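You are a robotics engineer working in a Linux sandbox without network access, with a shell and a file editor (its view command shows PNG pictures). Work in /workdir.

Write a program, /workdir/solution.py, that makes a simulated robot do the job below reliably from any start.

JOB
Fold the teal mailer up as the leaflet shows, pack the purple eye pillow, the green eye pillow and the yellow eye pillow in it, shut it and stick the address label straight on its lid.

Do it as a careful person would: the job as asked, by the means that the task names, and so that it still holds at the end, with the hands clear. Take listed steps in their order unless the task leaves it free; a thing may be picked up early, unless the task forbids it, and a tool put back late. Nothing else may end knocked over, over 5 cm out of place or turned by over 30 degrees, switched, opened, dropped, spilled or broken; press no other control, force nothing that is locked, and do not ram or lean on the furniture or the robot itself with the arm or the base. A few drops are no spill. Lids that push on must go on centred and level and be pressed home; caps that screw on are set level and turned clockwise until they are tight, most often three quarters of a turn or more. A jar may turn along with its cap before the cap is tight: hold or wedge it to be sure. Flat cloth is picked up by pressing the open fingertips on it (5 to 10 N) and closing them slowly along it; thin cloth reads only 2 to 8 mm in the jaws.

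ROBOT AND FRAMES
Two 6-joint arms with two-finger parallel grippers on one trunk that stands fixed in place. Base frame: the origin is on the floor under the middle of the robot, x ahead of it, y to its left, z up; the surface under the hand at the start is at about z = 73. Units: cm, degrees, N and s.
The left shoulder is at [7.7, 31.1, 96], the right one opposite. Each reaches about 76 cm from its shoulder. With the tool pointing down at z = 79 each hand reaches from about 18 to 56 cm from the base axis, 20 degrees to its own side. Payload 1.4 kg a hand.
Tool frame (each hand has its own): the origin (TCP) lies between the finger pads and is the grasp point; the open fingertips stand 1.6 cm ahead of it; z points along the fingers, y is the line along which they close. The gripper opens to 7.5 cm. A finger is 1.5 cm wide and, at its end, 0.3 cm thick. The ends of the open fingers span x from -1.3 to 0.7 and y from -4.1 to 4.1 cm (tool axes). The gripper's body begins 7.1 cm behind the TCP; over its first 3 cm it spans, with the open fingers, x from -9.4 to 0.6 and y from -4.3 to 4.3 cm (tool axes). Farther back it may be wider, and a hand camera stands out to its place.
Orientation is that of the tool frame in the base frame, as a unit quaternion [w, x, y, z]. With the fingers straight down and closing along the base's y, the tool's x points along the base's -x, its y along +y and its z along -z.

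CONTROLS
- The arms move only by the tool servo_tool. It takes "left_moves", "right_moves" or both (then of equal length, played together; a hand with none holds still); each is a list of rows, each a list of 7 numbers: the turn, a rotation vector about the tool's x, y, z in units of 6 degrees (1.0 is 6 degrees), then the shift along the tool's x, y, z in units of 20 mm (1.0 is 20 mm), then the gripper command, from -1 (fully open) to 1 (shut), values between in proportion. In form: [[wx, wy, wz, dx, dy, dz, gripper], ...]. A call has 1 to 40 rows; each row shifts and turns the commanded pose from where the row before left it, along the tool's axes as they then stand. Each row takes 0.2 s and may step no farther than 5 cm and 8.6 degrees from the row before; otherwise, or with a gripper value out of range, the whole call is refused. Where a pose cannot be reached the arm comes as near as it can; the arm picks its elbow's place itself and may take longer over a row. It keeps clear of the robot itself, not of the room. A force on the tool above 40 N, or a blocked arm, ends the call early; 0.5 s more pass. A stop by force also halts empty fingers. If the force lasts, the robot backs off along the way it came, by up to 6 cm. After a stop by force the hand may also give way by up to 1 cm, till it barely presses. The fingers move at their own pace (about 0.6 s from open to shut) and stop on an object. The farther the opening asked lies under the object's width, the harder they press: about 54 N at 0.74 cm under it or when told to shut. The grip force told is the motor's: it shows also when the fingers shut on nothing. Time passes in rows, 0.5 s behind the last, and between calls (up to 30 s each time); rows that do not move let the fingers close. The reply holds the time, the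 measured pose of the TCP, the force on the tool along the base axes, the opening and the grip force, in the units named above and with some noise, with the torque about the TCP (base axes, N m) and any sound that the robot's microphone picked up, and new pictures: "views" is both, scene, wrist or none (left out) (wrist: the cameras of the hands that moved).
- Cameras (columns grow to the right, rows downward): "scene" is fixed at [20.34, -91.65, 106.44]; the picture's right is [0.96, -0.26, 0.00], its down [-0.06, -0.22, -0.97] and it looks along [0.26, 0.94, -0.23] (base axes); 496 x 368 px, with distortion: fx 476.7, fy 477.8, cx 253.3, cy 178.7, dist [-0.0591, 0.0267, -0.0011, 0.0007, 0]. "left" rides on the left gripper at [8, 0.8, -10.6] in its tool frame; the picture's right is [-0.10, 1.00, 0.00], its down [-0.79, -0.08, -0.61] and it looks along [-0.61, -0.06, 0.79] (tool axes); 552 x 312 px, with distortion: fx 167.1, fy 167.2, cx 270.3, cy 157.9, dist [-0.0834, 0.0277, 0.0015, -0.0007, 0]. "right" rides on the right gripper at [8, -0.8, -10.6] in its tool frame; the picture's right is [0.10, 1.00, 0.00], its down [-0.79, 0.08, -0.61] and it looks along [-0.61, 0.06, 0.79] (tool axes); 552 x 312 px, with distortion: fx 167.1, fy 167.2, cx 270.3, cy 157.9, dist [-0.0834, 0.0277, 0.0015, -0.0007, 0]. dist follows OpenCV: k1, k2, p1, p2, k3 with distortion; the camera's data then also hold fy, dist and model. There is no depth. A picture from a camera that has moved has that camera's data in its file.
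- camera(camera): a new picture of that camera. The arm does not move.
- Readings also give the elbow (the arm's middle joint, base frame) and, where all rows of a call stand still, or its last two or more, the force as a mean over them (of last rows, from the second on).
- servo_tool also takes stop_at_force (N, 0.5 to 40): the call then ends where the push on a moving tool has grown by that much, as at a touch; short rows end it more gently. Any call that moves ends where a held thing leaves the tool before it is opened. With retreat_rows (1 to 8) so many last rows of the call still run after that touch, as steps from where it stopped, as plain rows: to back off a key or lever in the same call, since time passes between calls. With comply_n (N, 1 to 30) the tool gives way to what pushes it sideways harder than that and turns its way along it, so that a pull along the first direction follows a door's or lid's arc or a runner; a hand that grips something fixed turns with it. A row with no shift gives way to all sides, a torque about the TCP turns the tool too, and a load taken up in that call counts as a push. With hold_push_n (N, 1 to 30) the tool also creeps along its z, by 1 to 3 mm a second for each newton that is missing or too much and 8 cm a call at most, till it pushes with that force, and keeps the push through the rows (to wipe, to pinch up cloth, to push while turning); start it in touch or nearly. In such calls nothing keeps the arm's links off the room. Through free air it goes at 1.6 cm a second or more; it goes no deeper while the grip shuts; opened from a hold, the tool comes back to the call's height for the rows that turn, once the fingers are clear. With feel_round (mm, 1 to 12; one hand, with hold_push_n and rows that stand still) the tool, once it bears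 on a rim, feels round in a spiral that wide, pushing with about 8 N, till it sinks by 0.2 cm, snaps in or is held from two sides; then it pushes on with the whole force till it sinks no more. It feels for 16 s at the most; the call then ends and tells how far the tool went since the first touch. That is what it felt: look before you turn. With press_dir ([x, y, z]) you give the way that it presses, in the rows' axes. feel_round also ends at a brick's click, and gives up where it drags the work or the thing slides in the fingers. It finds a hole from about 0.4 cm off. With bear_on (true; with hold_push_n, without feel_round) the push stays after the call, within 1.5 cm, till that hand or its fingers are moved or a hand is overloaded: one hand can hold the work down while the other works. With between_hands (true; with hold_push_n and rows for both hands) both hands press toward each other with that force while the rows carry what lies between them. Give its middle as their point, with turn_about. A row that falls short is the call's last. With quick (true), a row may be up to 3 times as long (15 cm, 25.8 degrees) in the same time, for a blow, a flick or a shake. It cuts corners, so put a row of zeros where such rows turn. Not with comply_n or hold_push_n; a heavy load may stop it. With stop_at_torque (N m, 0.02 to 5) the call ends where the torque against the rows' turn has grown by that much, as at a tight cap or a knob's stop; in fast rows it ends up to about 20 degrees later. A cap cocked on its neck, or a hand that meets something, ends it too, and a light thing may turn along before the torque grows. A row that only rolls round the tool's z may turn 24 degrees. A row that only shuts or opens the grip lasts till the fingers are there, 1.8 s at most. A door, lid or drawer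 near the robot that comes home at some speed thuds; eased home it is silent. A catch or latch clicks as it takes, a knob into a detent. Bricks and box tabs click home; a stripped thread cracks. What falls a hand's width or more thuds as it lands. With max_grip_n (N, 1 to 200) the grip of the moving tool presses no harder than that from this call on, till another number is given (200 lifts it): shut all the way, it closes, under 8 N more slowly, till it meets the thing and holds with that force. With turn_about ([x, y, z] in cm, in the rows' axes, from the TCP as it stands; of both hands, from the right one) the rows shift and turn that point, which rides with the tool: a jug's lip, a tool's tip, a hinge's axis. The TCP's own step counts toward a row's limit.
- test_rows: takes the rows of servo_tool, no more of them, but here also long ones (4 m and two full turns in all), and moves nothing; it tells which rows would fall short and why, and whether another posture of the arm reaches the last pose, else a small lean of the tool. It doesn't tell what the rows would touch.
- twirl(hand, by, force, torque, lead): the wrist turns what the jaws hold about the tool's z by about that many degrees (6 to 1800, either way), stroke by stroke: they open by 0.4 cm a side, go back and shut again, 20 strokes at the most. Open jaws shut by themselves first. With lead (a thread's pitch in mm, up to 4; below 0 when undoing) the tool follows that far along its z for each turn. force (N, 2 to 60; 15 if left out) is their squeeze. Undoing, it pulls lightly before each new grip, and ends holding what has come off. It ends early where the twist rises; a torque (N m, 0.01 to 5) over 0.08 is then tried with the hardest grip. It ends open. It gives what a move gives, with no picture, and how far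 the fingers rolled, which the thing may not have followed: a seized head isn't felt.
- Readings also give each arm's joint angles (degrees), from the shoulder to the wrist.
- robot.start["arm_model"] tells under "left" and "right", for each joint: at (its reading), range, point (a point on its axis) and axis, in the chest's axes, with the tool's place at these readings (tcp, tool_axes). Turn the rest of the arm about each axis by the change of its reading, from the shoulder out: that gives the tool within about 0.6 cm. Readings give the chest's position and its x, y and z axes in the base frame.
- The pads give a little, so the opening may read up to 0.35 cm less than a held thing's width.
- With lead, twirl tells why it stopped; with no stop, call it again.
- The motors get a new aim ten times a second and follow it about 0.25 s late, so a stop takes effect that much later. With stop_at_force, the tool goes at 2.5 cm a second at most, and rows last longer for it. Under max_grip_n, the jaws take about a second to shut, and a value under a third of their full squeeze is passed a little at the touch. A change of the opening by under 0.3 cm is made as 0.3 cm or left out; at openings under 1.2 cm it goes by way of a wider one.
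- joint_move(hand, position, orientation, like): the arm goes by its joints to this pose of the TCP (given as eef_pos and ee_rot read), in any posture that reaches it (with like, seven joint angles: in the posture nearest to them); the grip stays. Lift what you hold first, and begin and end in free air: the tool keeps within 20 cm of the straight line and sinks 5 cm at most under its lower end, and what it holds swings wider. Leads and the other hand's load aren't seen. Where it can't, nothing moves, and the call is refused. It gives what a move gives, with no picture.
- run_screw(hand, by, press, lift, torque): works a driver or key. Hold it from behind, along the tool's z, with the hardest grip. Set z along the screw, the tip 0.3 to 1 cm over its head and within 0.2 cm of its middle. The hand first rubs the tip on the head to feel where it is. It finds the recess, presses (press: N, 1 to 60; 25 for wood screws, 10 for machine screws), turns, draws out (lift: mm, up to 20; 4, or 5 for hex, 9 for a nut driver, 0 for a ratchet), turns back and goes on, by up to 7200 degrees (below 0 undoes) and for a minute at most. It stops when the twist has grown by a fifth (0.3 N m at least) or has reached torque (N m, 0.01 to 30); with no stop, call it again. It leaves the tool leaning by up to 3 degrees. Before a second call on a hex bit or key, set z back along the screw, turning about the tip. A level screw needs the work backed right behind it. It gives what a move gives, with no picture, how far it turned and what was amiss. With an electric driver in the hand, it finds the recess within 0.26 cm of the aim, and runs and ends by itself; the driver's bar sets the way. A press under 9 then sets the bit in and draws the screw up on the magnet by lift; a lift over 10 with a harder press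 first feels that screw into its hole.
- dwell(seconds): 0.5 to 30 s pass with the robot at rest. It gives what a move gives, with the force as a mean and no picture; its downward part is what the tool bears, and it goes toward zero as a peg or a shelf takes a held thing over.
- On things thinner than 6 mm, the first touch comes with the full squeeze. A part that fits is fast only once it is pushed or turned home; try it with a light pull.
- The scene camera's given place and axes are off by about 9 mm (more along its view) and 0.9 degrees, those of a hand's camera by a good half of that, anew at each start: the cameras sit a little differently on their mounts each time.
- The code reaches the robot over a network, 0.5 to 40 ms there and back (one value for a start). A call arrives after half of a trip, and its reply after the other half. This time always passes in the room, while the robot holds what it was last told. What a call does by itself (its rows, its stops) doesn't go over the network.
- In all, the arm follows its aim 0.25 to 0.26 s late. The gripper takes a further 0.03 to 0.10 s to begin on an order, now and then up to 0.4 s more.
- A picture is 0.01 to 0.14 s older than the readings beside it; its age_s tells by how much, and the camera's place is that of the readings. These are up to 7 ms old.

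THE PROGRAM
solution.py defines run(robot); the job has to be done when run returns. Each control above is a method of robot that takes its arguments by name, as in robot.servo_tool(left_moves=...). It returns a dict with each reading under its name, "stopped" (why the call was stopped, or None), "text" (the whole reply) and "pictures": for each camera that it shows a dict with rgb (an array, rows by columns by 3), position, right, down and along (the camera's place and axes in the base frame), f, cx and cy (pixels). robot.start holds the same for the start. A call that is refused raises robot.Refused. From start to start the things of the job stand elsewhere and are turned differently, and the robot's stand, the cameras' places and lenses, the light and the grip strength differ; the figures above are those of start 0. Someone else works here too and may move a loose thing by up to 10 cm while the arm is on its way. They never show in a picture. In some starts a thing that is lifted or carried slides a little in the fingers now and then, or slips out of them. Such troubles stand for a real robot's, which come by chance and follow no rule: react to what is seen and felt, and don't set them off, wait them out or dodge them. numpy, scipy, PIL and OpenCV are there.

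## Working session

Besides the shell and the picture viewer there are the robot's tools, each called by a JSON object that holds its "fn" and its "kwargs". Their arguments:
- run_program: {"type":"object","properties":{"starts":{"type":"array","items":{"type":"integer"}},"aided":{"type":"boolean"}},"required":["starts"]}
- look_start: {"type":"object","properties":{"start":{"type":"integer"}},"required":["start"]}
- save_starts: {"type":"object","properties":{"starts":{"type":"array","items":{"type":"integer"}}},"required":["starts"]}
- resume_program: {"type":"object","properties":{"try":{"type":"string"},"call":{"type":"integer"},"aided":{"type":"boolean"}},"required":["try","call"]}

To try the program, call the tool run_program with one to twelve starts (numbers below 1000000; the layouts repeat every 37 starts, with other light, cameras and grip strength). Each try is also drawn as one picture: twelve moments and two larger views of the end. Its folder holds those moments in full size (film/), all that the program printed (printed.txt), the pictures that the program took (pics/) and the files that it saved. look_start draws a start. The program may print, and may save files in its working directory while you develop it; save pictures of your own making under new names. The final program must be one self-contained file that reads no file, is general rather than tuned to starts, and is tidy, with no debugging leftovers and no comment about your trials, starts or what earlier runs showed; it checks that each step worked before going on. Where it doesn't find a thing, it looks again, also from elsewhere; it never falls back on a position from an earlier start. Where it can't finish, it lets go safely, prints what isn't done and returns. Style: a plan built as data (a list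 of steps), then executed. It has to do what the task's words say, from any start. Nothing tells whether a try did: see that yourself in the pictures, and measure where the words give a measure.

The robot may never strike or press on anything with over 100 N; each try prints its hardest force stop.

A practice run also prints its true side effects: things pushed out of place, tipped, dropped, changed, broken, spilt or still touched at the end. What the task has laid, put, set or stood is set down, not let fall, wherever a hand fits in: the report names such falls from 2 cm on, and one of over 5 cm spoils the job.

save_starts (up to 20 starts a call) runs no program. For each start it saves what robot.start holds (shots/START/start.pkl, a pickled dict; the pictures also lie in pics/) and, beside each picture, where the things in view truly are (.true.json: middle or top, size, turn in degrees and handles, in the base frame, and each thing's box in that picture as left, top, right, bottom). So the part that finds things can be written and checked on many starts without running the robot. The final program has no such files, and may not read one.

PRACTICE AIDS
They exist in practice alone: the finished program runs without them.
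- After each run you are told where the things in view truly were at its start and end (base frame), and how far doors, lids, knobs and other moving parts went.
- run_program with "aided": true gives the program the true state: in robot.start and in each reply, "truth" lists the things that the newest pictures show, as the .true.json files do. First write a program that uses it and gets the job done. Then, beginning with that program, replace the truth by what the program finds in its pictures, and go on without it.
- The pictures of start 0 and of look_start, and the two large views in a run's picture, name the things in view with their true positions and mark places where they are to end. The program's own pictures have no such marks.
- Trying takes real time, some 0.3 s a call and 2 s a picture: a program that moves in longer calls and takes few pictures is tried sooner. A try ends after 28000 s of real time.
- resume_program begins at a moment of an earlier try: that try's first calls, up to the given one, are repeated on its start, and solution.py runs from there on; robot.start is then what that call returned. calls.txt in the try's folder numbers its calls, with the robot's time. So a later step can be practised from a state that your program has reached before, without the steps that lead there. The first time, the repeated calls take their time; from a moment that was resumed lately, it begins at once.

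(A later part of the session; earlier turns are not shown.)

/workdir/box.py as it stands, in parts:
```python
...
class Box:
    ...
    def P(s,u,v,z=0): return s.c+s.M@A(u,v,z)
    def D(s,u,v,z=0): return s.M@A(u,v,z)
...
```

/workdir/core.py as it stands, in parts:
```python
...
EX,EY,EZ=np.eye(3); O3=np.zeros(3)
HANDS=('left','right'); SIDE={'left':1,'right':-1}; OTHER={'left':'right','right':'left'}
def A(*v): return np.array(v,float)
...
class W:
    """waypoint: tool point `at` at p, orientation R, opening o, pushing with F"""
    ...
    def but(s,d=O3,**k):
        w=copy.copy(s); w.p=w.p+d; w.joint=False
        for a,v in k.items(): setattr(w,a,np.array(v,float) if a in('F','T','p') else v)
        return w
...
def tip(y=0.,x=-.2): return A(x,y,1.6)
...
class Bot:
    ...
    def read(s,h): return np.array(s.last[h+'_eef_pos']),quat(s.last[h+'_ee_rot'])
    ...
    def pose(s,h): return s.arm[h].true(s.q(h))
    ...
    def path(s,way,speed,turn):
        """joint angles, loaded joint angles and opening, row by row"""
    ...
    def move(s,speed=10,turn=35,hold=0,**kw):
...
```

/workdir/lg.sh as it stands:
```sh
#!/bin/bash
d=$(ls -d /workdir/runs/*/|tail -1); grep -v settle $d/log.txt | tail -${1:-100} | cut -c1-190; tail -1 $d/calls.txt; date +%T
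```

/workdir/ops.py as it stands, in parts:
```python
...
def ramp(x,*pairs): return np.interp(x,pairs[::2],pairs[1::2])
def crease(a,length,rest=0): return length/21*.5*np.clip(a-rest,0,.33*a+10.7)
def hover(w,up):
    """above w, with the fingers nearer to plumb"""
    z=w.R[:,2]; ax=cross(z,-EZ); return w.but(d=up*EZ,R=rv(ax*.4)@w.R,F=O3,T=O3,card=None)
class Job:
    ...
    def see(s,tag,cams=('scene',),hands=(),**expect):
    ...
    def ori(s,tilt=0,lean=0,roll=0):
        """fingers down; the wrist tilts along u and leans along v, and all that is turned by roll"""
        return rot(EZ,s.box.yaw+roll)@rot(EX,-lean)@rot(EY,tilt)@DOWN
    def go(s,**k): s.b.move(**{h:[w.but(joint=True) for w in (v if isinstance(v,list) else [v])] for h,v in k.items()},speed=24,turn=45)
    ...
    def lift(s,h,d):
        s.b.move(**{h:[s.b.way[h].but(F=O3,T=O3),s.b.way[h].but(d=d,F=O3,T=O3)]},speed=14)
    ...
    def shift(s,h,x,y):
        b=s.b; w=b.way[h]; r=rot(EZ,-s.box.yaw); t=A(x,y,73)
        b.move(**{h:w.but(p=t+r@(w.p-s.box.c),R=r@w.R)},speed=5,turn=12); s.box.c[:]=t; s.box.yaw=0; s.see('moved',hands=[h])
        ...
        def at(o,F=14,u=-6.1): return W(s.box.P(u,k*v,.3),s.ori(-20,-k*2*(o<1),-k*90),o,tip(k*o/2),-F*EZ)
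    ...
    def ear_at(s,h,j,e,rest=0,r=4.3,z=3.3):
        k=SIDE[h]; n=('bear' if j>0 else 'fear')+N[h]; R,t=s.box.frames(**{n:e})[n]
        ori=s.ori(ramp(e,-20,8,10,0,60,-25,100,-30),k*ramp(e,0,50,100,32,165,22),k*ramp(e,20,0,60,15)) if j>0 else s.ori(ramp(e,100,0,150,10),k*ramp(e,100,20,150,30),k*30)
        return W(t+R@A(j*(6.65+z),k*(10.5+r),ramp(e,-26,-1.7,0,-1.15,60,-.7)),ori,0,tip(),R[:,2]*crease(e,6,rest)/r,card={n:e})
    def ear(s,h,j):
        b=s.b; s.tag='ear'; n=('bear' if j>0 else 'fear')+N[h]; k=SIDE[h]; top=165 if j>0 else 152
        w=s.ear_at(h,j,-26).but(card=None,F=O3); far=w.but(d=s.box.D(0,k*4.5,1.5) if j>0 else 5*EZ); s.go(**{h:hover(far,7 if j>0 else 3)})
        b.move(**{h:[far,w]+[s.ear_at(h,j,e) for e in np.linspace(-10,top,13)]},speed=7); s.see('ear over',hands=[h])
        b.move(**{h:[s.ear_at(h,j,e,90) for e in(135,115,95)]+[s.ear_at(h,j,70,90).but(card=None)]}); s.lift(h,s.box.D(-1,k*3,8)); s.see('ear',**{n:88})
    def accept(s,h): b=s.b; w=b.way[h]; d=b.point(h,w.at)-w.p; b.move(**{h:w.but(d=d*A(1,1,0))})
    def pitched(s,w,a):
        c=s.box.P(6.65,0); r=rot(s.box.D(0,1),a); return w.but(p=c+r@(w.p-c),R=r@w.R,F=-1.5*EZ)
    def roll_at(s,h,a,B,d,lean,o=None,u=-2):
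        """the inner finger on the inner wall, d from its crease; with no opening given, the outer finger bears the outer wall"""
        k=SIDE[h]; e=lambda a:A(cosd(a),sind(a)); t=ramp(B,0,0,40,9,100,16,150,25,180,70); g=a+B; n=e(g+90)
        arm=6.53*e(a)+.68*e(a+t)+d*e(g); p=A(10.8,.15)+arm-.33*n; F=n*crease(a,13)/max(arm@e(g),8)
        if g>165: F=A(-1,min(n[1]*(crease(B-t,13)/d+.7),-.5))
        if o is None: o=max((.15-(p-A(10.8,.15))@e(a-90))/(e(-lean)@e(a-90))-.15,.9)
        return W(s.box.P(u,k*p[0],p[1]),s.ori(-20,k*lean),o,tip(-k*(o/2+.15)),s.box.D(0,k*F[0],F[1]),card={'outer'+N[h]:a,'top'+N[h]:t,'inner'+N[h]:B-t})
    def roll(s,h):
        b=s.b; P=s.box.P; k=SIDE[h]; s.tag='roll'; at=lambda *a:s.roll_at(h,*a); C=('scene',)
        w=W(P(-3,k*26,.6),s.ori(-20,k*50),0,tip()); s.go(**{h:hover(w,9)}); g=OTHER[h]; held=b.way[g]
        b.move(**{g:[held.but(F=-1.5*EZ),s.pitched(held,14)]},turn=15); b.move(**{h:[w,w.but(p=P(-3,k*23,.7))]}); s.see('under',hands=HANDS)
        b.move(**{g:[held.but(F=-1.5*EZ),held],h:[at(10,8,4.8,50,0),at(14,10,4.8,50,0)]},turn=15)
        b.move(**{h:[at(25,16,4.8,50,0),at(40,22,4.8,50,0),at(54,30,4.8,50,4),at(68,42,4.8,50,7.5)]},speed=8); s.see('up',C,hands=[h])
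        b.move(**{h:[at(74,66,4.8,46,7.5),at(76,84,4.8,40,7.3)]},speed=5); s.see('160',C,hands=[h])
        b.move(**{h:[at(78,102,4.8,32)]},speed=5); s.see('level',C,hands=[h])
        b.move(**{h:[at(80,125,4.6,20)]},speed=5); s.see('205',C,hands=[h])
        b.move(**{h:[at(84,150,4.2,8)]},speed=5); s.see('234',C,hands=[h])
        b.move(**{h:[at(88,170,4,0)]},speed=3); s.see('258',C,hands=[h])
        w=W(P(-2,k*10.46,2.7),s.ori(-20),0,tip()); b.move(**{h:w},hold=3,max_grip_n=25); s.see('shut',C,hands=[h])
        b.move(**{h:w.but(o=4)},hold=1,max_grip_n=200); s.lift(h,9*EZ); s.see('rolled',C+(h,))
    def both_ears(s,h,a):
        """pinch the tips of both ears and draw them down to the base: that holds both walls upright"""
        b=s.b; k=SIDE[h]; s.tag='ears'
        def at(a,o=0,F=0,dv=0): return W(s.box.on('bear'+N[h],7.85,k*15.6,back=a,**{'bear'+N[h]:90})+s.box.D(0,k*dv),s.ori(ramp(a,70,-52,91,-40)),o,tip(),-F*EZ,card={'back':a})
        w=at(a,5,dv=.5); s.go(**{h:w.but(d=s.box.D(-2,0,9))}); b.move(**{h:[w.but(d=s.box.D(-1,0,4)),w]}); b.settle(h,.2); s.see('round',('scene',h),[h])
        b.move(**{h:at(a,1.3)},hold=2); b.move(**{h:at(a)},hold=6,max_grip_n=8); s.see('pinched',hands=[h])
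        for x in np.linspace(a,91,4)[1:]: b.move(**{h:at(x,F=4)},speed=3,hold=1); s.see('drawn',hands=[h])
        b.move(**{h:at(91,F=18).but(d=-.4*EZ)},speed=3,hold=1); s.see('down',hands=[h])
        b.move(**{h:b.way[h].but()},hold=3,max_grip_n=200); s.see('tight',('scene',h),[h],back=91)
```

```bash
cd /workdir; python3 - <<'E'
s=open('ops.py').read()
old=s[s.index("        w=W(P(-3,k*26,.6)"):s.index("        b.move(**{h:[at(25,16")]
new="""        w=W(P(-3,k*26,.9),s.ori(-20,k*40),0,tip()); s.go(**{h:hover(w,9)}); b.move(**{h:[w,w.but(p=P(-3,k*22.6,.9))]}); s.see('under',hands=HANDS)
        b.move(**{h:[at(10,20,4.8,45,0),at(14,20,4.8,50,0)]},turn=15)
"""
s=s.replace(old,new)
open('ops.py','w').write(s)
E
cat > solution.py <<'E'
import sys; sys.path.insert(0,'/workdir')
from ops import *
def run(robot):
    s=Job(robot); b=s.b; s.see('start',hands=HANDS)
    s.ear('right',-1); s.ear('right',1); s.roll('right')
E
python3 mock.py 30 055_start30 162
```

```text
ear right [ 50. -18.  78.] {} feeder:plate=-1.2
ear right [ 50. -14.  77.] {} feeder:plate=-1.4
ear right [ 48. -15.  76.] {'bearR': -10} feeder:plate=-0.5
ear right [ 47. -15.  76.] {'bearR': 5} feeder:plate=-1.6
ear right [ 46. -15.  76.] {'bearR': 19} feeder:plate=-1.4
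ear right [ 45. -15.  76.] {'bearR': 34} feeder:plate=-0.8
ear right [44. -7. 76.] {'bearR': 150} lid:plate=-0.6 wingR:plate=-0.6
ear right [45. -7. 76.] {'bearR': 165} lid:plate=-1.6 wingR:plate=-1.0
roll right [ 36. -26.  74.] {} label:finger=-0.5 feeder:plate=-0.4
roll right [ 37. -23.  74.] {} label:plate=-1.3
under right [ 38. -22.  77.] {'outerR': 10, 'topR': 4, 'innerR': 16} label:plate=-0.4
under right [ 38. -22.  77.] {'outerR': 14, 'topR': 4, 'innerR': 16} label:plate=-0.5
dry run: 20 calls 42 s
```

```bash
cd /workdir; cat > solution.py <<'E'
import sys; sys.path.insert(0,'/workdir')
from ops import *
def run(robot):
    s=Job(robot); b=s.b; w=b.way['left']; p,R=b.pose('left')
    b.move(left=w.but(p=p+R@w.at,R=R,F=-1*EZ)); s.shift('left',40.5,3); b.move(left=b.way['left'].but(F=-15*EZ))
    s.ear('right',-1); s.ear('right',1); s.roll('right')
E
sed -i 's/ramp(e,-20,8,10,0,60,-25,100,-30)/ramp(e,-20,8,10,0,60,-25,100,-35,150,-42)/' ops.py; python3 mock.py 30 055_start30 162
```

```text
roll right [ 38. -23.  74.] {} label:plate=-1.9 feeder:plate=-0.4
roll right [ 38. -20.  74.] {} label:plate=-1.9
under right [ 38. -19.  77.] {'outerR': 10, 'topR': 4, 'innerR': 16} label:plate=-0.5
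under right [ 38. -19.  77.] {'outerR': 14, 'topR': 4, 'innerR': 16} label:plate=-0.7
dry run: 23 calls 46 s
```

```bash
cd /workdir; python3 - <<'E'
s=open('ops.py').read()
s=s.replace("w=W(P(-3,k*26,.9),s.ori(-20,k*40),0,tip())","w=W(P(-3.5,k*25.5,.9),s.ori(-33,k*36),0,tip())").replace("return W(s.box.P(u,k*p[0],p[1]),s.ori(-20,k*lean),o,","return W(s.box.P(u,k*p[0],p[1]),s.ori(ramp(a,14,-32,54,-20),k*lean),o,")
open('ops.py','w').write(s)
E
python3 mock.py 30 055_start30 162
```

```text
dry run: 23 calls 47 s
```

{"fn": "resume_program", "kwargs": {"try": "055_start30", "call": 162, "aided": true}}

```text
start 30: the program ran to its end; ended at 307 s after 38 calls; force stops 0; side effects: order box is still touched; order box left front ear is still touched; order box left back ear is still touched; order box left side is still touched; picture: runs/056_start30/film.png
truly, at the start (base frame, cm): teal mailer middle [36.7, -0.6, 73.1], turned -88.0 degrees; eye pillow middle [27.8, 32.5, 73.9], turned 168.0 degrees; teal mailer inside top [37.1, -0.6, 73.3], turned -88.0 degrees; eye pillow middle [40.8, 34.3, 73.9], turned -74.0 degrees; eye pillow middle [60.6, 27.5, 73.9], turned 162.0 degrees; address label middle [46.6, -32.0, 80.5], turned -115.0 degrees; foam insert middle [36.7, 53.5, 75.3], turned -89.0 degrees; teal mailer front wall middle [26.8, -1.0, 73.1], turned to 0.0 degrees (shut 90.0, open 0.0); teal mailer right front ear middle [27.5, -14.5, 73.1], turned to -0.0 degrees (shut 90.0, open 0.0); gift tray middle [36.7, 72.0, 75.1], turned -90.0 degrees; teal mailer right outer wall middle [37.3, -14.7, 73.1], turned to 0.0 degrees (shut 90.0, open 0.0); teal mailer left front ear middle [26.3, 12.4, 73.1], turned to -0.0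 degrees (shut 90.0, open 0.0); teal mailer right wall top middle [37.4, -18.3, 73.1], turned to 0.0 degrees (shut 90.0, open 0.0); teal mailer left outer wall middle [36.1, 13.5, 73.1], turned to 0.0 degrees (shut 90.0, open 0.0); teal mailer back wall middle [46.6, -0.2, 73.1], turned to -0.0 degrees (shut 90.0, open 0.0); teal mailer right inner wall middle [37.6, -21.8, 73.1], turned to 0.0 degrees (shut 90.0, open 0.0)
truly, at the end (base frame, cm): teal mailer middle [40.0, 2.6, 73.3], turned -91.0 degrees; eye pillow middle [27.8, 32.5, 73.9], turned 168.0 degrees; teal mailer inside top [40.4, 2.6, 73.5], turned -91.0 degrees; eye pillow middle [40.8, 34.3, 73.9], turned -74.0 degrees; address label middle [46.6, -32.0, 80.5], turned -115.0 degrees; teal mailer left outer wall middle [40.3, 16.7, 73.2], turned to 1.1 degrees (shut 90.0, open 0.0); teal mailer left front ear middle [36.4, 13.3, 76.5], turned to 87.3 degrees (shut 90.0, open 0.0); teal mailer left back ear middle [43.8, 13.2, 76.2], turned to 87.4 degrees (shut 90.0, open 0.0); teal mailer left wall top middle [40.4, 20.3, 73.2], turned to 0.0 degrees (shut 90.0, open 0.0); teal mailer right front ear middle [35.9, -8.1, 76.8], turned to 84.6 degrees (shut 90.0, open 0.0); teal mailer right lid wing middle [46.6, -9.5, 86.6], turned to -6.7 degrees (shut 90.0, open 0.0); teal mailer left inner wall middle [40.5, 23.8, 73.2], turned to -0.1 degrees (shut 90.0, open 0.0); teal mailer right back ear middle [43.4, -8.1, 76.5], turned to 87.4 degrees (shut 90.0, open 0.0); teal mailer right inner wall middle [39.6, -15.8, 77.1], turned to 78.8 degrees (shut 90.0, open 0.0); teal mailer front wall middle [33.2, 2.8, 76.5], turned to 86.3 degrees (shut 90.0, open 0.0); teal mailer back wall middle [46.6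, 2.5, 76.6], turned to 91.0 degrees (shut 90.0, open 0.0)
truly, parts that move: teal mailer front wall turns from 90 (shut) to 0 (open) degrees: 0 at the start, 0 to 86.5 on the way, 86.3 at the end; teal mailer right front ear turns from 90 (shut) to 0 (open) degrees: -0 at the start, -0 to 167.5 on the way, 84.6 at the end; teal mailer right outer wall turns from 90 (shut) to 0 (open) degrees: 0 at the start, 0 to 9.3 on the way, 2.9 at the end; teal mailer left front ear turns from 90 (shut) to 0 (open) degrees: -0 at the start, -0 to 88.9 on the way, 87.3 at the end; teal mailer right wall top turns from 90 (shut) to 0 (open) degrees: 0 at the start, 0 to 12.4 on the way, 0.5 at the end; teal mailer left outer wall turns from 90 (shut) to 0 (open) degrees: 0 at the start, 0 to 1.4 on the way, 1.1 at the end; teal mailer back wall turns from 90 (shut) to 0 (open) degrees: -0 at the start, -0 to 91.1 on the way, 91 at the end; teal mailer right inner wall turns from 90 (shut) to 0 (open) degrees: 0 at the start, 0 to 151 on the way, 78.8 at the end
```

```bash
cd /workdir; ./lg.sh 50 | cut -c1-150
```

```text
resumed True
[moved] t=262.1 n=1 [40.0, 2.4, 73.3] -92.0 1 bw=91 fw=86 lbe=87 lfe=87 llwg=16 rlwg=-7
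     left err [ 0.47 -0.64  0.52] [-0.8 -1.  -1. ] push [ 0.   0.8 -1.6] o 0.23 56.4 q [ 32.  28. 137. -22. 108.  28.]
[ear over] t=274.4 n=2 [40.1, 2.5, 73.3] -91.0 1 bw=91 fw=86 lbe=87 lfe=87 llwg=16 low=1 rbe=-9 rfe=168
     right err [-0.65  0.21 -0.15] [0.3 1.4 0.3] push [-1.2  0.9 -0.5] o 0.0 42.4 q [ 26.  32. 123.   6.  67.  57.]
[ear] t=277.3 n=3 [40.1, 2.5, 73.3] -91.0 1 bw=91 fw=86 lbe=87 lfe=87 llwg=16 low=1 rfe=85 riw=28 rlwg=-7
[ear over] t=286.2 n=4 [40.1, 2.5, 73.4] -91.0 1 bw=91 fw=86 lbe=87 lfe=87 low=1 l=-2 rbe=171 rfe=85 rlwg=-7
     right err [0.61 0.4  0.61] [ 0.7 -1.6 -0.4] push [ 1.8  0.5 -1. ] o 0.0 42.6 q [ 40.  34. 123. -21. 116.  53.]
[ear] t=289.4 n=5 [40.1, 2.5, 73.3] -91.0 1 fw=86 lbe=87 lfe=87 low=1 rbe=88 rfe=69 riw=28 rlwg=-7
[under] t=293.1 n=6 [40.1, 2.5, 73.3] -91.0 1 bw=91 fw=86 lbe=87 lfe=87 llwg=16 low=1 rfe=69 riw=28
     left err [-0.01 -0.58  0.16] [-1.1  0.2 -1.4] push [  0.2   0.8 -14.7] o 0.23 55.8 q [ 32.  29. 137. -22. 107.  28.]
     right err [-0.16  0.08 -0.15] [-0.   0.4 -0.1] push [ 0.5  0.4 -0.7] o 0.0 43.0 q [  1.  30. 155. -44.  64.  20.]
[up] t=297.2 n=7 [40.1, 2.5, 73.3] -91.0 1 fw=86 lbe=87 lfe=87 low=1 rbe=87 rfe=69 riw=75 rlwg=-7 row=9 rwt=12
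     right err [ 0.2  -0.27 -0.39] [-1.1 -0.1 -0.7] push [-0.2  2.5 -0.6] o 7.47 0.5 q [  8.  21. 140. -17.  52.  29.]
[160] t=299.0 n=8 [40.0, 2.5, 73.3] -91.0 1 fw=86 lbe=87 lfe=87 low=1 rbe=87 rfe=71 riw=128 rlwg=-7 row=6 rwt=11
     right err [ 0.16 -0.84 -0.9 ] [-2.7  0.2 -1.3] push [ 0.   3.4 -1.4] o 7.47 0.9 q [ 19.  22. 136. -13.  68.  33.]
[level] t=300.0 n=9 [40.0, 2.6, 73.3] -91.0 1 fw=86 lbe=87 lfe=87 low=1 rbe=87 rfe=75 riw=141 rlwg=-7 row=5 rwt=9
     right err [-0.32 -0.8  -1.1 ] [-2.5  0.6 -0.8] push [-0.4  1.9 -1.6] o 5.27 0.6 q [ 25.  23. 132.  -6.  77.  34.]
[205] t=300.9 n=10 [40.0, 2.6, 73.3] -91.0 1 bw=91 fw=86 lbe=87 lfe=87 low=1 rbe=87 rfe=77 riw=147 rlwg=-7 row=3 rwt=8
     right err [-0.47 -0.63 -0.89] [-2.2  0.7  0.1] push [-0.4  1.1 -1.2] o 4.28 0.2 q [ 31.  25. 125.   4.  88.  33.]
[234] t=301.8 n=11 [40.0, 2.6, 73.3] -91.0 1 bw=91 fw=86 lbe=87 lfe=87 llwg=16 low=1 rbe=87 rfe=78 riw=151 row=4 rwt=8
     right err [-0.57 -0.22 -0.55] [-0.8  1.1  0.4] push [ 0.2  0.8 -1.3] o 2.69 0.5 q [ 36.  29. 117.  14.  98.  34.]
[258] t=302.8 n=12 [40.0, 2.6, 73.3] -91.0 1 bw=91 fw=86 lbe=87 lfe=87 llwg=16 low=1 rbe=87 rfe=89 riw=79 row=3
     right err [-0.18  0.56 -0.13] [0.9 0.3 0.5] push [ 0.2  0.1 -0.4] o 1.59 0.0 q [ 39.  32. 112.  20. 104.  35.]
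[shut] t=304.6 n=13 [40.0, 2.6, 73.3] -91.0 1 bw=91 fw=86 lbe=87 lfe=87 llwg=16 low=1 rbe=87 rfe=90 riw=79 row=3
     right err [-0.11  0.02 -0.06] [-0.1  0.   0.1] push [ 0.6 -0.2 -1.5] o 0.23 24.0 q [ 39.  33. 113.  19. 105.  34.]
[rolled] t=307.3 n=15 [40.0, 2.6, 73.3] -91.0 1 bw=91 fw=86 lbe=87 lfe=87 llwg=16 low=1 rbe=87 rfe=85 riw=79 rlwg=-7
200 307.3 s camera
23:18:52
```

```bash
cd /workdir; python3 - <<'E'
s=open('ops.py').read()
old=s[s.index("        b.move(**{h:[s.ear_at(h,j,e,90) for e in(135"):s.index("    def accept")]
s=s.replace(old,"        s.lift(h,s.box.D(-j*1.5,0,7)); s.see('ear',**{n:88})\n")
open('ops.py','w').write(s)
E
sed -i "s/s.ear('right',-1); s.ear('right',1)/s.ear('right',1); s.ear('right',-1)/" solution.py
python3 mock.py 30 055_start30 162
```

```text
ear right [ 51. -15.  85.] {} tuck:plate=-1.7 wingR:finger=-0.9 lid:finger=-0.6
dry run: 21 calls 42 s
```

{"fn": "resume_program", "kwargs": {"try": "055_start30", "call": 162, "aided": true}}

```text
start 30: the program ran to its end; ended at 307 s after 36 calls; force stops 0; side effects: order box is still touched; order box left front ear is still touched; order box left back ear is still touched; order box left side is still touched; picture: runs/057_start30/film.png
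truly, at the start (base frame, cm): teal mailer middle [36.7, -0.6, 73.1], turned -88.0 degrees; eye pillow middle [27.8, 32.5, 73.9], turned 168.0 degrees; teal mailer inside top [37.1, -0.6, 73.3], turned -88.0 degrees; eye pillow middle [40.8, 34.3, 73.9], turned -74.0 degrees; eye pillow middle [60.6, 27.5, 73.9], turned 162.0 degrees; address label middle [46.6, -32.0, 80.5], turned -115.0 degrees; foam insert middle [36.7, 53.5, 75.3], turned -89.0 degrees; teal mailer front wall middle [26.8, -1.0, 73.1], turned to 0.0 degrees (shut 90.0, open 0.0); teal mailer right front ear middle [27.5, -14.5, 73.1], turned to -0.0 degrees (shut 90.0, open 0.0); gift tray middle [36.7, 72.0, 75.1], turned -90.0 degrees; teal mailer right outer wall middle [37.3, -14.7, 73.1], turned to 0.0 degrees (shut 90.0, open 0.0); teal mailer left front ear middle [26.3, 12.4, 73.1], turned to -0.0 degrees (shut 90.0, open 0.0); teal mailer right wall top middle [37.4, -18.3, 73.1], turned to 0.0 degrees (shut 90.0, open 0.0); teal mailer left outer wall middle [36.1, 13.5, 73.1], turned to 0.0 degrees (shut 90.0, open 0.0); teal mailer back wall middle [46.6, -0.2, 73.1], turned to -0.0 degrees (shut 90.0, open 0.0); teal mailer right inner wall middle [37.6, -21.8, 73.1], turned to 0.0 degrees (shut 90.0, open 0.0)
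truly, at the end (base frame, cm): teal mailer middle [40.9, 3.6, 73.2], turned -87.0 degrees; eye pillow middle [27.8, 32.5, 73.9], turned 168.0 degrees; teal mailer inside top [41.3, 3.6, 73.4], turned -87.0 degrees; eye pillow middle [40.8, 34.3, 73.9], turned -74.0 degrees; eye pillow middle [61.1, 22.6, 73.9], turned 163.0 degrees; address label middle [46.6, -32.0, 80.5], turned -115.0 degrees; teal mailer left front ear middle [36.9, 14.1, 76.2], turned to 87.2 degrees (shut 90.0, open 0.0); teal mailer left outer wall middle [40.3, 17.7, 73.2], turned to 0.7 degrees (shut 90.0, open 0.0); teal mailer left back ear middle [44.0, 14.4, 76.2], turned to 87.6 degrees (shut 90.0, open 0.0); teal mailer right inner wall middle [41.5, -10.1, 81.4], turned to 73.0 degrees (shut 90.0, open 0.0); teal mailer left wall top middle [40.1, 21.2, 73.2], turned to 0.1 degrees (shut 90.0, open 0.0); teal mailer right wall top middle [41.6, -11.7, 78.5], turned to 1.5 degrees (shut 90.0, open 0.0); teal mailer right front ear middle [37.8, -7.1, 76.3], turned to 88.4 degrees (shut 90.0, open 0.0); teal mailer right lid wing middle [48.2, -8.2, 86.4], turned to -5.1 degrees (shut 90.0, open 0.0); teal mailer left inner wall middle [40.0, 24.8, 73.2], turned to -0.1 degrees (shut 90.0, open 0.0); teal mailer right outer wall middle [41.5, -9.4, 75.8], turned to 48.9 degrees (shut 90.0, open 0.0)
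truly, parts that move: teal mailer front wall turns from 90 (shut) to 0 (open) degrees: 0 at the start, 0 to 91.8 on the way, 91.8 at the end; teal mailer right front ear turns from 90 (shut) to 0 (open) degrees: -0 at the start, -0 to 166.6 on the way, 88.4 at the end; teal mailer right outer wall turns from 90 (shut) to 0 (open) degrees: 0 at the start, 0 to 88.3 on the way, 48.9 at the end; teal mailer left front ear turns from 90 (shut) to 0 (open) degrees: -0 at the start, -0 to 87.3 on the way, 87.2 at the end; teal mailer right wall top turns from 90 (shut) to 0 (open) degrees: 0 at the start, -11.6 to 12.2 on the way, 1.5 at the end; teal mailer left outer wall turns from 90 (shut) to 0 (open) degrees: 0 at the start, 0 to 1.7 on the way, 0.7 at the end; teal mailer back wall turns from 90 (shut) to 0 (open) degrees: -0 at the start, -0 to 91.1 on the way, 91 at the end; teal mailer right inner wall turns from 90 (shut) to 0 (open) degrees: 0 at the start, 0 to 125.5 on the way, 73 at the end
```

```bash
cd /workdir; ./lg.sh 50 | sed 's/ q \[.*//; s/lbe=87 lfe=87//; s/llwg=16//; s/rlwg=-7//' | cut -c1-150
```

```text
resumed True
[moved] t=262.1 n=1 [40.0, 2.2, 73.4] -91.0 1 bw=91 fw=86   low=1
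     left err [ 0.41 -0.8   0.54] [-1.4 -1.2 -1.1] push [ 0.4  1.  -2.1] o 0.23 56.3
[ear over] t=274.6 n=2 [40.1, 2.4, 73.4] -91.0 1 bw=91 lbe=88 lfe=87 low=1 l=-2 rbe=170 rlwg=-5
     right err [0.66 0.36 0.62] [ 0.8 -1.6 -0.5] push [ 1.6  0.5 -0.8] o 0.0 42.8
[ear] t=276.1 n=3 [40.1, 2.4, 73.4] -91.0 1 bw=91 fw=86 lbe=88 lfe=87 low=2 l=-1 rbe=87 rlwg=-5
[ear over] t=283.2 n=4 [40.1, 2.4, 73.4] -91.0 1 fw=86  low=1 rbe=86 rfe=167
     right err [-0.75  0.16 -0.18] [0.3 1.5 0.5] push [-1.1  1.  -0.6] o 0.0 42.6
[ear] t=284.5 n=5 [40.1, 2.4, 73.4] -91.0 1 fw=86 lbe=88 lfe=87 low=2 l=-1 rbe=86 rfe=85 rlwg=-5
[under] t=288.4 n=6 [40.1, 2.4, 73.4] -91.0 1 bw=91 fw=86  low=2 riw=28
     left err [-0.03 -0.65  0.16] [-1.3  0.1 -1.4] push [  0.3   0.9 -14.7] o 0.23 56.6
     right err [-0.13  0.06 -0.16] [0.  0.5 0.3] push [ 0.3  0.2 -0.3] o 0.0 41.7
[up] t=292.4 n=7 [40.1, 2.4, 73.4] -91.0 1 lbe=88 lfe=87 low=2 rbe=88 rfe=85 riw=60 row=49 rwt=12
     right err [0.08 0.12 0.09] [ 0.1 -0.2  0. ] push [-0.1  1.3 -1.3] o 7.47 0.2
[160] t=294.2 n=8 [40.1, 2.4, 73.4] -91.0 1  low=2 rbe=88 rfe=86 riw=86 row=64 rwt=12
     right err [ 0.08  0.04 -0.01] [-0.1  0.2 -0.2] push [ 0.4  1.5 -2.3] o 7.47 0.6
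[level] t=295.1 n=9 [40.1, 2.4, 73.3] -91.0 1  low=1 rbe=89 rfe=87 riw=106 row=67 rwt=11
     right err [-0.07 -0.34 -0.5 ] [-1.4  0.5 -0.3] push [-0.   1.8 -3. ] o 5.29 0.4
[205] t=296.6 n=10 [40.2, 2.7, 73.3] -90.0 1 lbe=88 lfe=87 low=1 rbe=98 rfe=92 riw=122 row=70 rwt=-6
     right err [ 0.06 -0.12  1.04] [ 2.2  1.1 -0. ] push [  3.2   6.1 -12.8] o 4.9 33.4
[234] t=297.5 n=11 [40.6, 3.3, 73.2] -89.0 0  rbe=89 rfe=111 riw=126 row=83 rwt=-12
     right err [0.43 1.47 1.58] [4.8 0.3 0. ] push [ 2.4  1.4 -9.9] o 4.83 52.8
[258] t=298.4 n=12 [40.8, 3.4, 73.2] -88.0 0 fw=92  rbe=90 rfe=121 riw=125 row=88 rwt=-11
     right err [0.15 1.83 2.15] [ 6.2  0.8 -0.3] push [  3.8   1.  -11.7] o 4.76 48.0
[shut] t=299.8 n=13 [40.9, 3.6, 73.2] -87.0 0 fw=92  rbe=90 rfe=119 riw=120 row=88 rwt=-5
     right err [0.15 1.92 2.49] [ 5.9  0.5 -0.4] push [  5.2   0.1 -13.4] o 4.81 25.4
[rolled] t=306.8 n=15 [40.9, 3.6, 73.2] -87.0 0 lbe=88 lfe=87 rfe=88 riw=73 rlwg=-5 row=49 rwt=2
198 306.8 s camera
23:24:03
```

```bash
cd /workdir; awk '$2>283 && $2<290' runs/057_start30/calls.txt; python3 - <<'E'
s=open('ops.py').read()
old=s[s.index("        b.move(**{h:[at(25,16"):s.index("    def both_ears")]
new="""        b.move(**{h:[at(25,22,4.8,50,0),at(40,26,4.8,50,0),at(54,32,4.8,50,4),at(70,45,4.8,50,7.5)]},speed=8); s.see('up',C,hands=[h])
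        b.move(**{h:[at(84,62,4.8,50),at(91,85,4.8,36)]},speed=5); s.see('level',C,hands=[h])
        b.move(**{h:[at(91,115,4.8,20)]},speed=5); s.see('205',C,hands=[h])
        b.move(**{h:[at(91,145,4.6,8)]},speed=5); s.see('235',C,hands=[h])
        b.move(**{h:[at(91,165,4.6,0)]},speed=3); s.see('255',C,hands=[h])
        w=W(P(-2,k*10.46,2.2),s.ori(-20),0,tip()); b.move(**{h:w},hold=6,max_grip_n=12); s.see('shut',C,hands=[h])
        b.move(**{h:w.but(F=-6*EZ)},hold=4,max_grip_n=30); s.see('shut',C,hands=[h])
        b.move(**{h:w.but(o=2.5)},hold=2,max_grip_n=200); s.see('open',C+(h,),hands=[h])
"""
s=s.replace(old,new).replace("if g>165: F=A(-1,min(n[1]*(crease(B-t,13)/d+.7),-.5))","if a>80: F=A(ramp(g,140,-1.5,180,-2,255,-1),min(n[1]*(crease(B-t,13)/d+.7),-.5))")
open('ops.py','w').write(s)
E
cat > solution.py <<'E'
import sys; sys.path.insert(0,'/workdir')
from ops import *
def run(robot):
    s=Job(robot); b=s.b; s.roll('right')
E
cat > lg.sh <<'E'
#!/bin/bash
d=$(ls -d /workdir/runs/* | tail -1); tail -${1:-30} $d/log.txt | sed 's/ q \[.*//; s/  */ /g' | cut -c1-170; tail -1 $d/calls.txt
E
```

```text
173 283.2 s servo_tool
174 283.2 s camera
175 284.5 s servo_tool
176 284.5 s camera
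177 286.0 s servo_tool
178 288.4 s servo_tool
179 288.4 s camera
```

{"fn": "resume_program", "kwargs": {"try": "057_start30", "call": 176, "aided": true}}

```text
start 30: the program ran to its end; ended at 304 s after 21 calls; force stops 0; side effects: order box is still touched; order box left front ear is still touched; order box left back ear is still touched; order box right inner is still touched; order box left side is still touched; picture: runs/058_start30/film.png
truly, at the start (base frame, cm): teal mailer middle [36.7, -0.6, 73.1], turned -88.0 degrees; eye pillow middle [27.8, 32.5, 73.9], turned 168.0 degrees; teal mailer inside top [37.1, -0.6, 73.3], turned -88.0 degrees; eye pillow middle [40.8, 34.3, 73.9], turned -74.0 degrees; eye pillow middle [60.6, 27.5, 73.9], turned 162.0 degrees; address label middle [46.6, -32.0, 80.5], turned -115.0 degrees; foam insert middle [36.7, 53.5, 75.3], turned -89.0 degrees; teal mailer front wall middle [26.8, -1.0, 73.1], turned to 0.0 degrees (shut 90.0, open 0.0); teal mailer right front ear middle [27.5, -14.5, 73.1], turned to -0.0 degrees (shut 90.0, open 0.0); gift tray middle [36.7, 72.0, 75.1], turned -90.0 degrees; teal mailer right outer wall middle [37.3, -14.7, 73.1], turned to 0.0 degrees (shut 90.0, open 0.0); teal mailer left front ear middle [26.3, 12.4, 73.1], turned to -0.0 degrees (shut 90.0, open 0.0); teal mailer right wall top middle [37.4, -18.3, 73.1], turned to 0.0 degrees (shut 90.0, open 0.0); teal mailer left outer wall middle [36.1, 13.5, 73.1], turned to 0.0 degrees (shut 90.0, open 0.0); teal mailer back wall middle [46.6, -0.2, 73.1], turned to -0.0 degrees (shut 90.0, open 0.0); teal mailer right inner wall middle [37.6, -21.8, 73.1], turned to 0.0 degrees (shut 90.0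, open 0.0)
truly, at the end (base frame, cm): teal mailer middle [40.1, 2.7, 73.2], turned -90.0 degrees; eye pillow middle [27.8, 32.5, 73.9], turned 168.0 degrees; eye pillow middle [40.8, 34.3, 73.9], turned -74.0 degrees; eye pillow middle [61.1, 22.6, 73.9], turned 163.0 degrees; address label middle [46.6, -32.0, 80.5], turned -115.0 degrees; teal mailer right front ear middle [36.2, -7.7, 76.5], turned to 89.7 degrees (shut 90.0, open 0.0); teal mailer right outer wall middle [40.1, -8.1, 76.5], turned to 90.1 degrees (shut 90.0, open 0.0); teal mailer right inner wall middle [40.1, -6.9, 77.0], turned to 123.3 degrees (shut 90.0, open 0.0); teal mailer left front ear middle [36.3, 13.4, 76.5], turned to 87.1 degrees (shut 90.0, open 0.0); teal mailer left outer wall middle [40.2, 16.8, 73.1], turned to 0.1 degrees (shut 90.0, open 0.0); teal mailer left back ear middle [43.8, 13.3, 76.2], turned to 87.4 degrees (shut 90.0, open 0.0); teal mailer right wall top middle [40.1, -7.8, 79.9], turned to 44.3 degrees (shut 90.0, open 0.0); teal mailer left wall top middle [40.3, 20.4, 73.2], turned to 0.1 degrees (shut 90.0, open 0.0); teal mailer left inner wall middle [40.3, 24.0, 73.2], turned to -0.1 degrees (shut 90.0, open 0.0); teal mailer front wall middle [33.3, 2.8, 76.4], turned to 86.3 degrees (shut 90.0, open 0.0); teal mailer back wall middle [46.7, 2.7, 76.4], turned to 91.0 degrees (shut 90.0, open 0.0)
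truly, parts that move: teal mailer front wall turns from 90 (shut) to 0 (open) degrees: 0 at the start, 0 to 86.5 on the way, 86.3 at the end; teal mailer right front ear turns from 90 (shut) to 0 (open) degrees: -0 at the start, -0 to 166.6 on the way, 89.7 at the end; teal mailer right outer wall turns from 90 (shut) to 0 (open) degrees: 0 at the start, 0 to 90.5 on the way, 90.1 at the end; teal mailer left front ear turns from 90 (shut) to 0 (open) degrees: -0 at the start, -0 to 87.3 on the way, 87.1 at the end; teal mailer right wall top turns from 90 (shut) to 0 (open) degrees: 0 at the start, 0 to 55.2 on the way, 44.3 at the end; teal mailer left outer wall turns from 90 (shut) to 0 (open) degrees: 0 at the start, 0 to 1.7 on the way, 0.1 at the end; teal mailer back wall turns from 90 (shut) to 0 (open) degrees: -0 at the start, -0 to 91.1 on the way, 91 at the end; teal mailer right inner wall turns from 90 (shut) to 0 (open) degrees: 0 at the start, 0 to 134.4 on the way, 123.3 at the end
```

```bash
cd /workdir; ./lg.sh 50 | sed 's/lbe=8. lfe=87//; s/llwg=16//; s/rlwg=-.//'
```

```text
resumed True
[under] t=288.4 n=1 [40.1, 2.4, 73.4] -91.0 1 bw=91 fw=86  low=2 riw=28
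 left err [-0.03 -0.65 0.15] [-1.3 0. -1.4] push [ 0.2 0.9 -14.6] o 0.23 56.5
 right err [-0.13 0.08 -0.14] [0.2 0.4 0.2] push [ 0.4 0.2 -0.5] o 0.0 42.1
[up] t=292.4 n=2 [40.1, 2.4, 73.4] -91.0 1  low=2 rbe=88 rfe=85 riw=61 row=52 rwt=12
 right err [0.07 0.09 0.14] [ 0.4 -0.3 0. ] push [ 0.1 1.8 -1.7] o 7.47 0.0
[level] t=294.6 n=3 [40.2, 2.7, 73.2] -90.0 0  rbe=90 rfe=90 riw=71 row=90 rwt=13
 right err [-0. 0.2 0.01] [ 0.1 -0.2 0.3] push [ 0.1 1.7 -3.1] o 6.23 0.3
[205] t=295.7 n=4 [40.1, 2.7, 73.1] -90.0 0 fw=86  rbe=90 rfe=90 riw=104 row=90 rwt=11
 right err [-0.22 0.11 -0.06] [-0.1 0.3 0.3] push [ 0.5 1.9 -4. ] o 5.06 0.7
[235] t=297.1 n=5 [40.1, 2.7, 73.1] -90.0 0 fw=86  rbe=90 rfe=90 riw=134 row=90 rwt=10
 right err [-0.09 0.16 0.09] [-0.2 -0.1 0.3] push [ 0.5 1.4 -3.7] o 3.13 1.1
[255] t=298.1 n=6 [40.1, 2.7, 73.1] -90.0 0  rbe=90 rfe=90 riw=134 row=90 rwt=25
 right err [-0.04 0.19 0.55] [ 0.4 0.2 -0.1] push [ 1.3 1.5 -5. ] o 2.05 6.9
[shut] t=300.5 n=7 [40.1, 2.7, 73.1] -90.0 0  rbe=90 rfe=90 riw=132 row=90 rwt=32
 right err [0.1 0.42 0.93] [ 0.8 -0.1 -0. ] push [ 2.4 0.1 -7.2] o 1.82 8.8
[shut] t=302.6 n=8 [40.1, 2.7, 73.1] -90.0 0  rbe=90 rfe=90 riw=124 row=90 rwt=55
 right err [-0.09 0.17 0.55] [ 0.3 0. -0.1] push [ 1.9 0.1 -11.4] o 0.87 26.1
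[open] t=304.0 n=10 [40.1, 2.7, 73.2] -90.0 0 bw=91 fw=86  rbe=90 rfe=90 riw=123 row=90 rwt=44
 right err [-0.04 0.21 -0.06] [ 0.8 0.3 -0.1] push [ 0.5 -0.6 -1.1] o 2.46 0.1
197 304.0 s camera
```

```bash
cd /workdir; python3 - <<'E'
s=open('ops.py').read()
old=s[s.index("        w=W(P(-2,k*10.46,2.2)"):s.index("    def both_ears")]
new="""        R=s.ori(-48); w=W(P(1.5,k*10.46,2.6),R,1.15,tip()); b.move(**{h:w},hold=3,max_grip_n=40); s.see('shut',C,hands=[h])
        palm=A(.6,0,-7.1); w=W(P(-5.4,k*10.46,6.9),R,1.15,palm)
        for F in(6,14,24): b.move(**{h:w.but(F=-F*EZ)},hold=2,speed=3); s.see('press',C,hands=[h])
        b.move(**{h:w.but(d=.5*EZ)}); b.move(**{h:w.but(d=.5*EZ,o=2.5)},hold=2,max_grip_n=200); s.see('open',C+(h,),hands=[h])
"""
s=s.replace(old,new).replace("s.ori(ramp(a,14,-32,54,-20),k*lean)","s.ori(ramp(g,205,-33,255,-42),k*lean)").replace("o=None,u=-2):","o=None,u=1.5):")
s=s.replace("w=W(P(-3.5,k*25.5,.9),s.ori(-33,k*36),0,tip())","w=W(P(0,k*25.5,.9),s.ori(-33,k*36),0,tip())").replace("w.but(p=P(-3,k*22.6,.9))","w.but(p=P(0,k*22.6,.9))")
open('ops.py','w').write(s)
E
python3 mock.py 30 057_start30 176
```

```text
roll right [ 40. -23.  74.] {} label:plate=-0.7
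roll right [ 40. -20.  74.] {} label:plate=-0.6
under right [ 41. -20.  77.] {'outerR': 10, 'topR': 4, 'innerR': 16} label:plate=-0.1
under right [ 41. -20.  77.] {'outerR': 14, 'topR': 4, 'innerR': 16} label:plate=-0.3
shut right [35. -8. 80.] {} topR:plate=-0.0 innerR:plate=-0.0
dry run: 14 calls 21 s
```

{"fn": "resume_program", "kwargs": {"try": "057_start30", "call": 176, "aided": true}}

```text
start 30: the program ran to its end; ended at 308 s after 26 calls; force stops 0; side effects: order box is still touched; order box left front ear is still touched; order box left back ear is still touched; order box right inner is still touched; order box left side is still touched; order box right roll is still touched; picture: runs/059_start30/film.png
truly, at the start (base frame, cm): teal mailer middle [36.7, -0.6, 73.1], turned -88.0 degrees; eye pillow middle [27.8, 32.5, 73.9], turned 168.0 degrees; teal mailer inside top [37.1, -0.6, 73.3], turned -88.0 degrees; eye pillow middle [40.8, 34.3, 73.9], turned -74.0 degrees; eye pillow middle [60.6, 27.5, 73.9], turned 162.0 degrees; address label middle [46.6, -32.0, 80.5], turned -115.0 degrees; foam insert middle [36.7, 53.5, 75.3], turned -89.0 degrees; teal mailer front wall middle [26.8, -1.0, 73.1], turned to 0.0 degrees (shut 90.0, open 0.0); teal mailer right front ear middle [27.5, -14.5, 73.1], turned to -0.0 degrees (shut 90.0, open 0.0); gift tray middle [36.7, 72.0, 75.1], turned -90.0 degrees; teal mailer right outer wall middle [37.3, -14.7, 73.1], turned to 0.0 degrees (shut 90.0, open 0.0); teal mailer left front ear middle [26.3, 12.4, 73.1], turned to -0.0 degrees (shut 90.0, open 0.0); teal mailer right wall top middle [37.4, -18.3, 73.1], turned to 0.0 degrees (shut 90.0, open 0.0); teal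 mailer left outer wall middle [36.1, 13.5, 73.1], turned to 0.0 degrees (shut 90.0, open 0.0); teal mailer back wall middle [46.6, -0.2, 73.1], turned to -0.0 degrees (shut 90.0, open 0.0); teal mailer right inner wall middle [37.6, -21.8, 73.1], turned to 0.0 degrees (shut 90.0, open 0.0)
truly, at the end (base frame, cm): teal mailer middle [40.7, 3.3, 73.1], turned -88.0 degrees; eye pillow middle [27.8, 32.5, 73.9], turned 168.0 degrees; eye pillow middle [40.8, 34.3, 73.9], turned -74.0 degrees; eye pillow middle [61.1, 22.6, 73.9], turned 163.0 degrees; address label middle [46.6, -32.0, 80.5], turned -115.0 degrees; teal mailer right outer wall middle [41.1, -7.6, 76.4], turned to 89.3 degrees (shut 90.0, open 0.0); teal mailer right wall top middle [41.1, -7.4, 79.9], turned to 55.7 degrees (shut 90.0, open 0.0); teal mailer left front ear middle [36.5, 13.7, 76.5], turned to 87.4 degrees (shut 90.0, open 0.0); teal mailer left outer wall middle [40.2, 17.3, 73.2], turned to 0.1 degrees (shut 90.0, open 0.0); teal mailer right front ear middle [37.2, -7.4, 76.5], turned to 89.5 degrees (shut 90.0, open 0.0); teal mailer left back ear middle [43.9, 14.0, 76.2], turned to 87.8 degrees (shut 90.0, open 0.0); teal mailer left wall top middle [40.1, 20.9, 73.2], turned to 0.1 degrees (shut 90.0, open 0.0); teal mailer left inner wall middle [39.9, 24.5, 73.2], turned to -0.1 degrees (shut 90.0, open 0.0); teal mailer back wall middle [47.3, 3.5, 76.4], turned to 90.9 degrees (shut 90.0, open 0.0); teal mailer right lid wing middle [48.0, -8.6, 86.3], turned to -5.1 degrees (shut 90.0, open 0.0); teal mailer front wall middle [33.8, 3.0, 76.4], turned to 86.2 degrees (shut 90.0, open 0.0)
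truly, parts that move: teal mailer front wall turns from 90 (shut) to 0 (open) degrees: 0 at the start, 0 to 86.3 on the way, 86.2 at the end; teal mailer right front ear turns from 90 (shut) to 0 (open) degrees: -0 at the start, -0 to 90 on the way, 89.5 at the end; teal mailer right outer wall turns from 90 (shut) to 0 (open) degrees: 0 at the start, -0.8 to 90.4 on the way, 89.3 at the end; teal mailer left front ear turns from 90 (shut) to 0 (open) degrees: -0 at the start, -0 to 87.4 on the way, 87.4 at the end; teal mailer right wall top turns from 90 (shut) to 0 (open) degrees: 0 at the start, 0 to 64.6 on the way, 55.7 at the end; teal mailer left outer wall turns from 90 (shut) to 0 (open) degrees: 0 at the start, 0 to 1.7 on the way, 0.1 at the end; teal mailer back wall turns from 90 (shut) to 0 (open) degrees: -0 at the start, -0 to 91 on the way, 90.9 at the end; teal mailer right inner wall turns from 90 (shut) to 0 (open) degrees: 0 at the start, 0 to 137.9 on the way, 110.1 at the end
```

```bash
cd /workdir; ./lg.sh 19 | sed 's/lbe=8. lfe=87//; s/llwg=16//; s/rlwg=-.//'
```

```text
[205] t=295.5 n=4 [40.3, 2.9, 73.1] -89.0 0  rbe=90 rfe=90 riw=108  row=90 rwt=11
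 right err [-0.39 0.05 -0.27] [-0.5 0.7 0.5] push [ 0.9 2.1 -4. ] o 5.06 0.9
[235] t=296.4 n=5 [40.3, 2.9, 73.1] -89.0 0  rbe=90 rfe=90 riw=138 row=90 rwt=9
 right err [-0.31 -0.03 -0.09] [-0.6 0.8 0.3] push [ 1.7 2. -4.5] o 3.15 1.0
 !! stopped in row 2 (right hand): the held thing left the tool; the commanded pose is now the measured one
[255] t=297.9 n=6 [40.6, 2.9, 73.3] -89.0 1  rbe=90 rfe=90 riw=132 row=90 rwt=31
 right err [0. 0. 0.] [0. 0. 0.] push [0. 0. 0.] o 2.0 6.8
 !! stopped in row 5 (right hand): the held thing left the tool; the commanded pose is now the measured one
[shut] t=299.8 n=7 [40.6, 3.2, 73.1] -88.0 0  rbe=90 rfe=90 riw=124 row=90 rwt=50
 right err [0. 0. 0.] [0. 0. 0.] push [0. 0. 0.] o 1.22 6.6
[press] t=301.4 n=8 [40.7, 3.2, 73.2] -88.0 0  rbe=90 rfe=90 riw=122 row=90 rwt=54
 right err [-0.04 0.1 0.63] [-0. -0.4 0. ] push [ 5.9 1.9 -14.4] o 1.2 3.9
 !! stopped in row 4 (right hand): the held thing left the tool; the commanded pose is now the measured one
[press] t=303.1 n=9 [40.7, 3.2, 73.2] -88.0 0  rbe=90 rfe=90 riw=121 row=90 rwt=56
 right err [0. 0. 0.] [0. 0. 0.] push [0. 0. 0.] o 1.15 1.6
[press] t=305.2 n=10 [40.7, 3.3, 73.2] -88.0 0  rbe=90 rfe=90 riw=114 row=90 rwt=64
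 right err [-0.5 -0.15 -0.19] [-0.6 1. 0.2] push [ 3.2 0.4 -27.5] o 1.15 0.5
[open] t=308.3 n=12 [40.7, 3.3, 73.1] -88.0 0 bw=91 fw=86  rbe=90 rfe=90 riw=110  row=89 rwt=56
 right err [0.1 0.29 0.21] [ 1.1 -0.5 0. ] push [-0.3 -1.1 0.6] o 2.55 0.3
202 308.3 s camera
```

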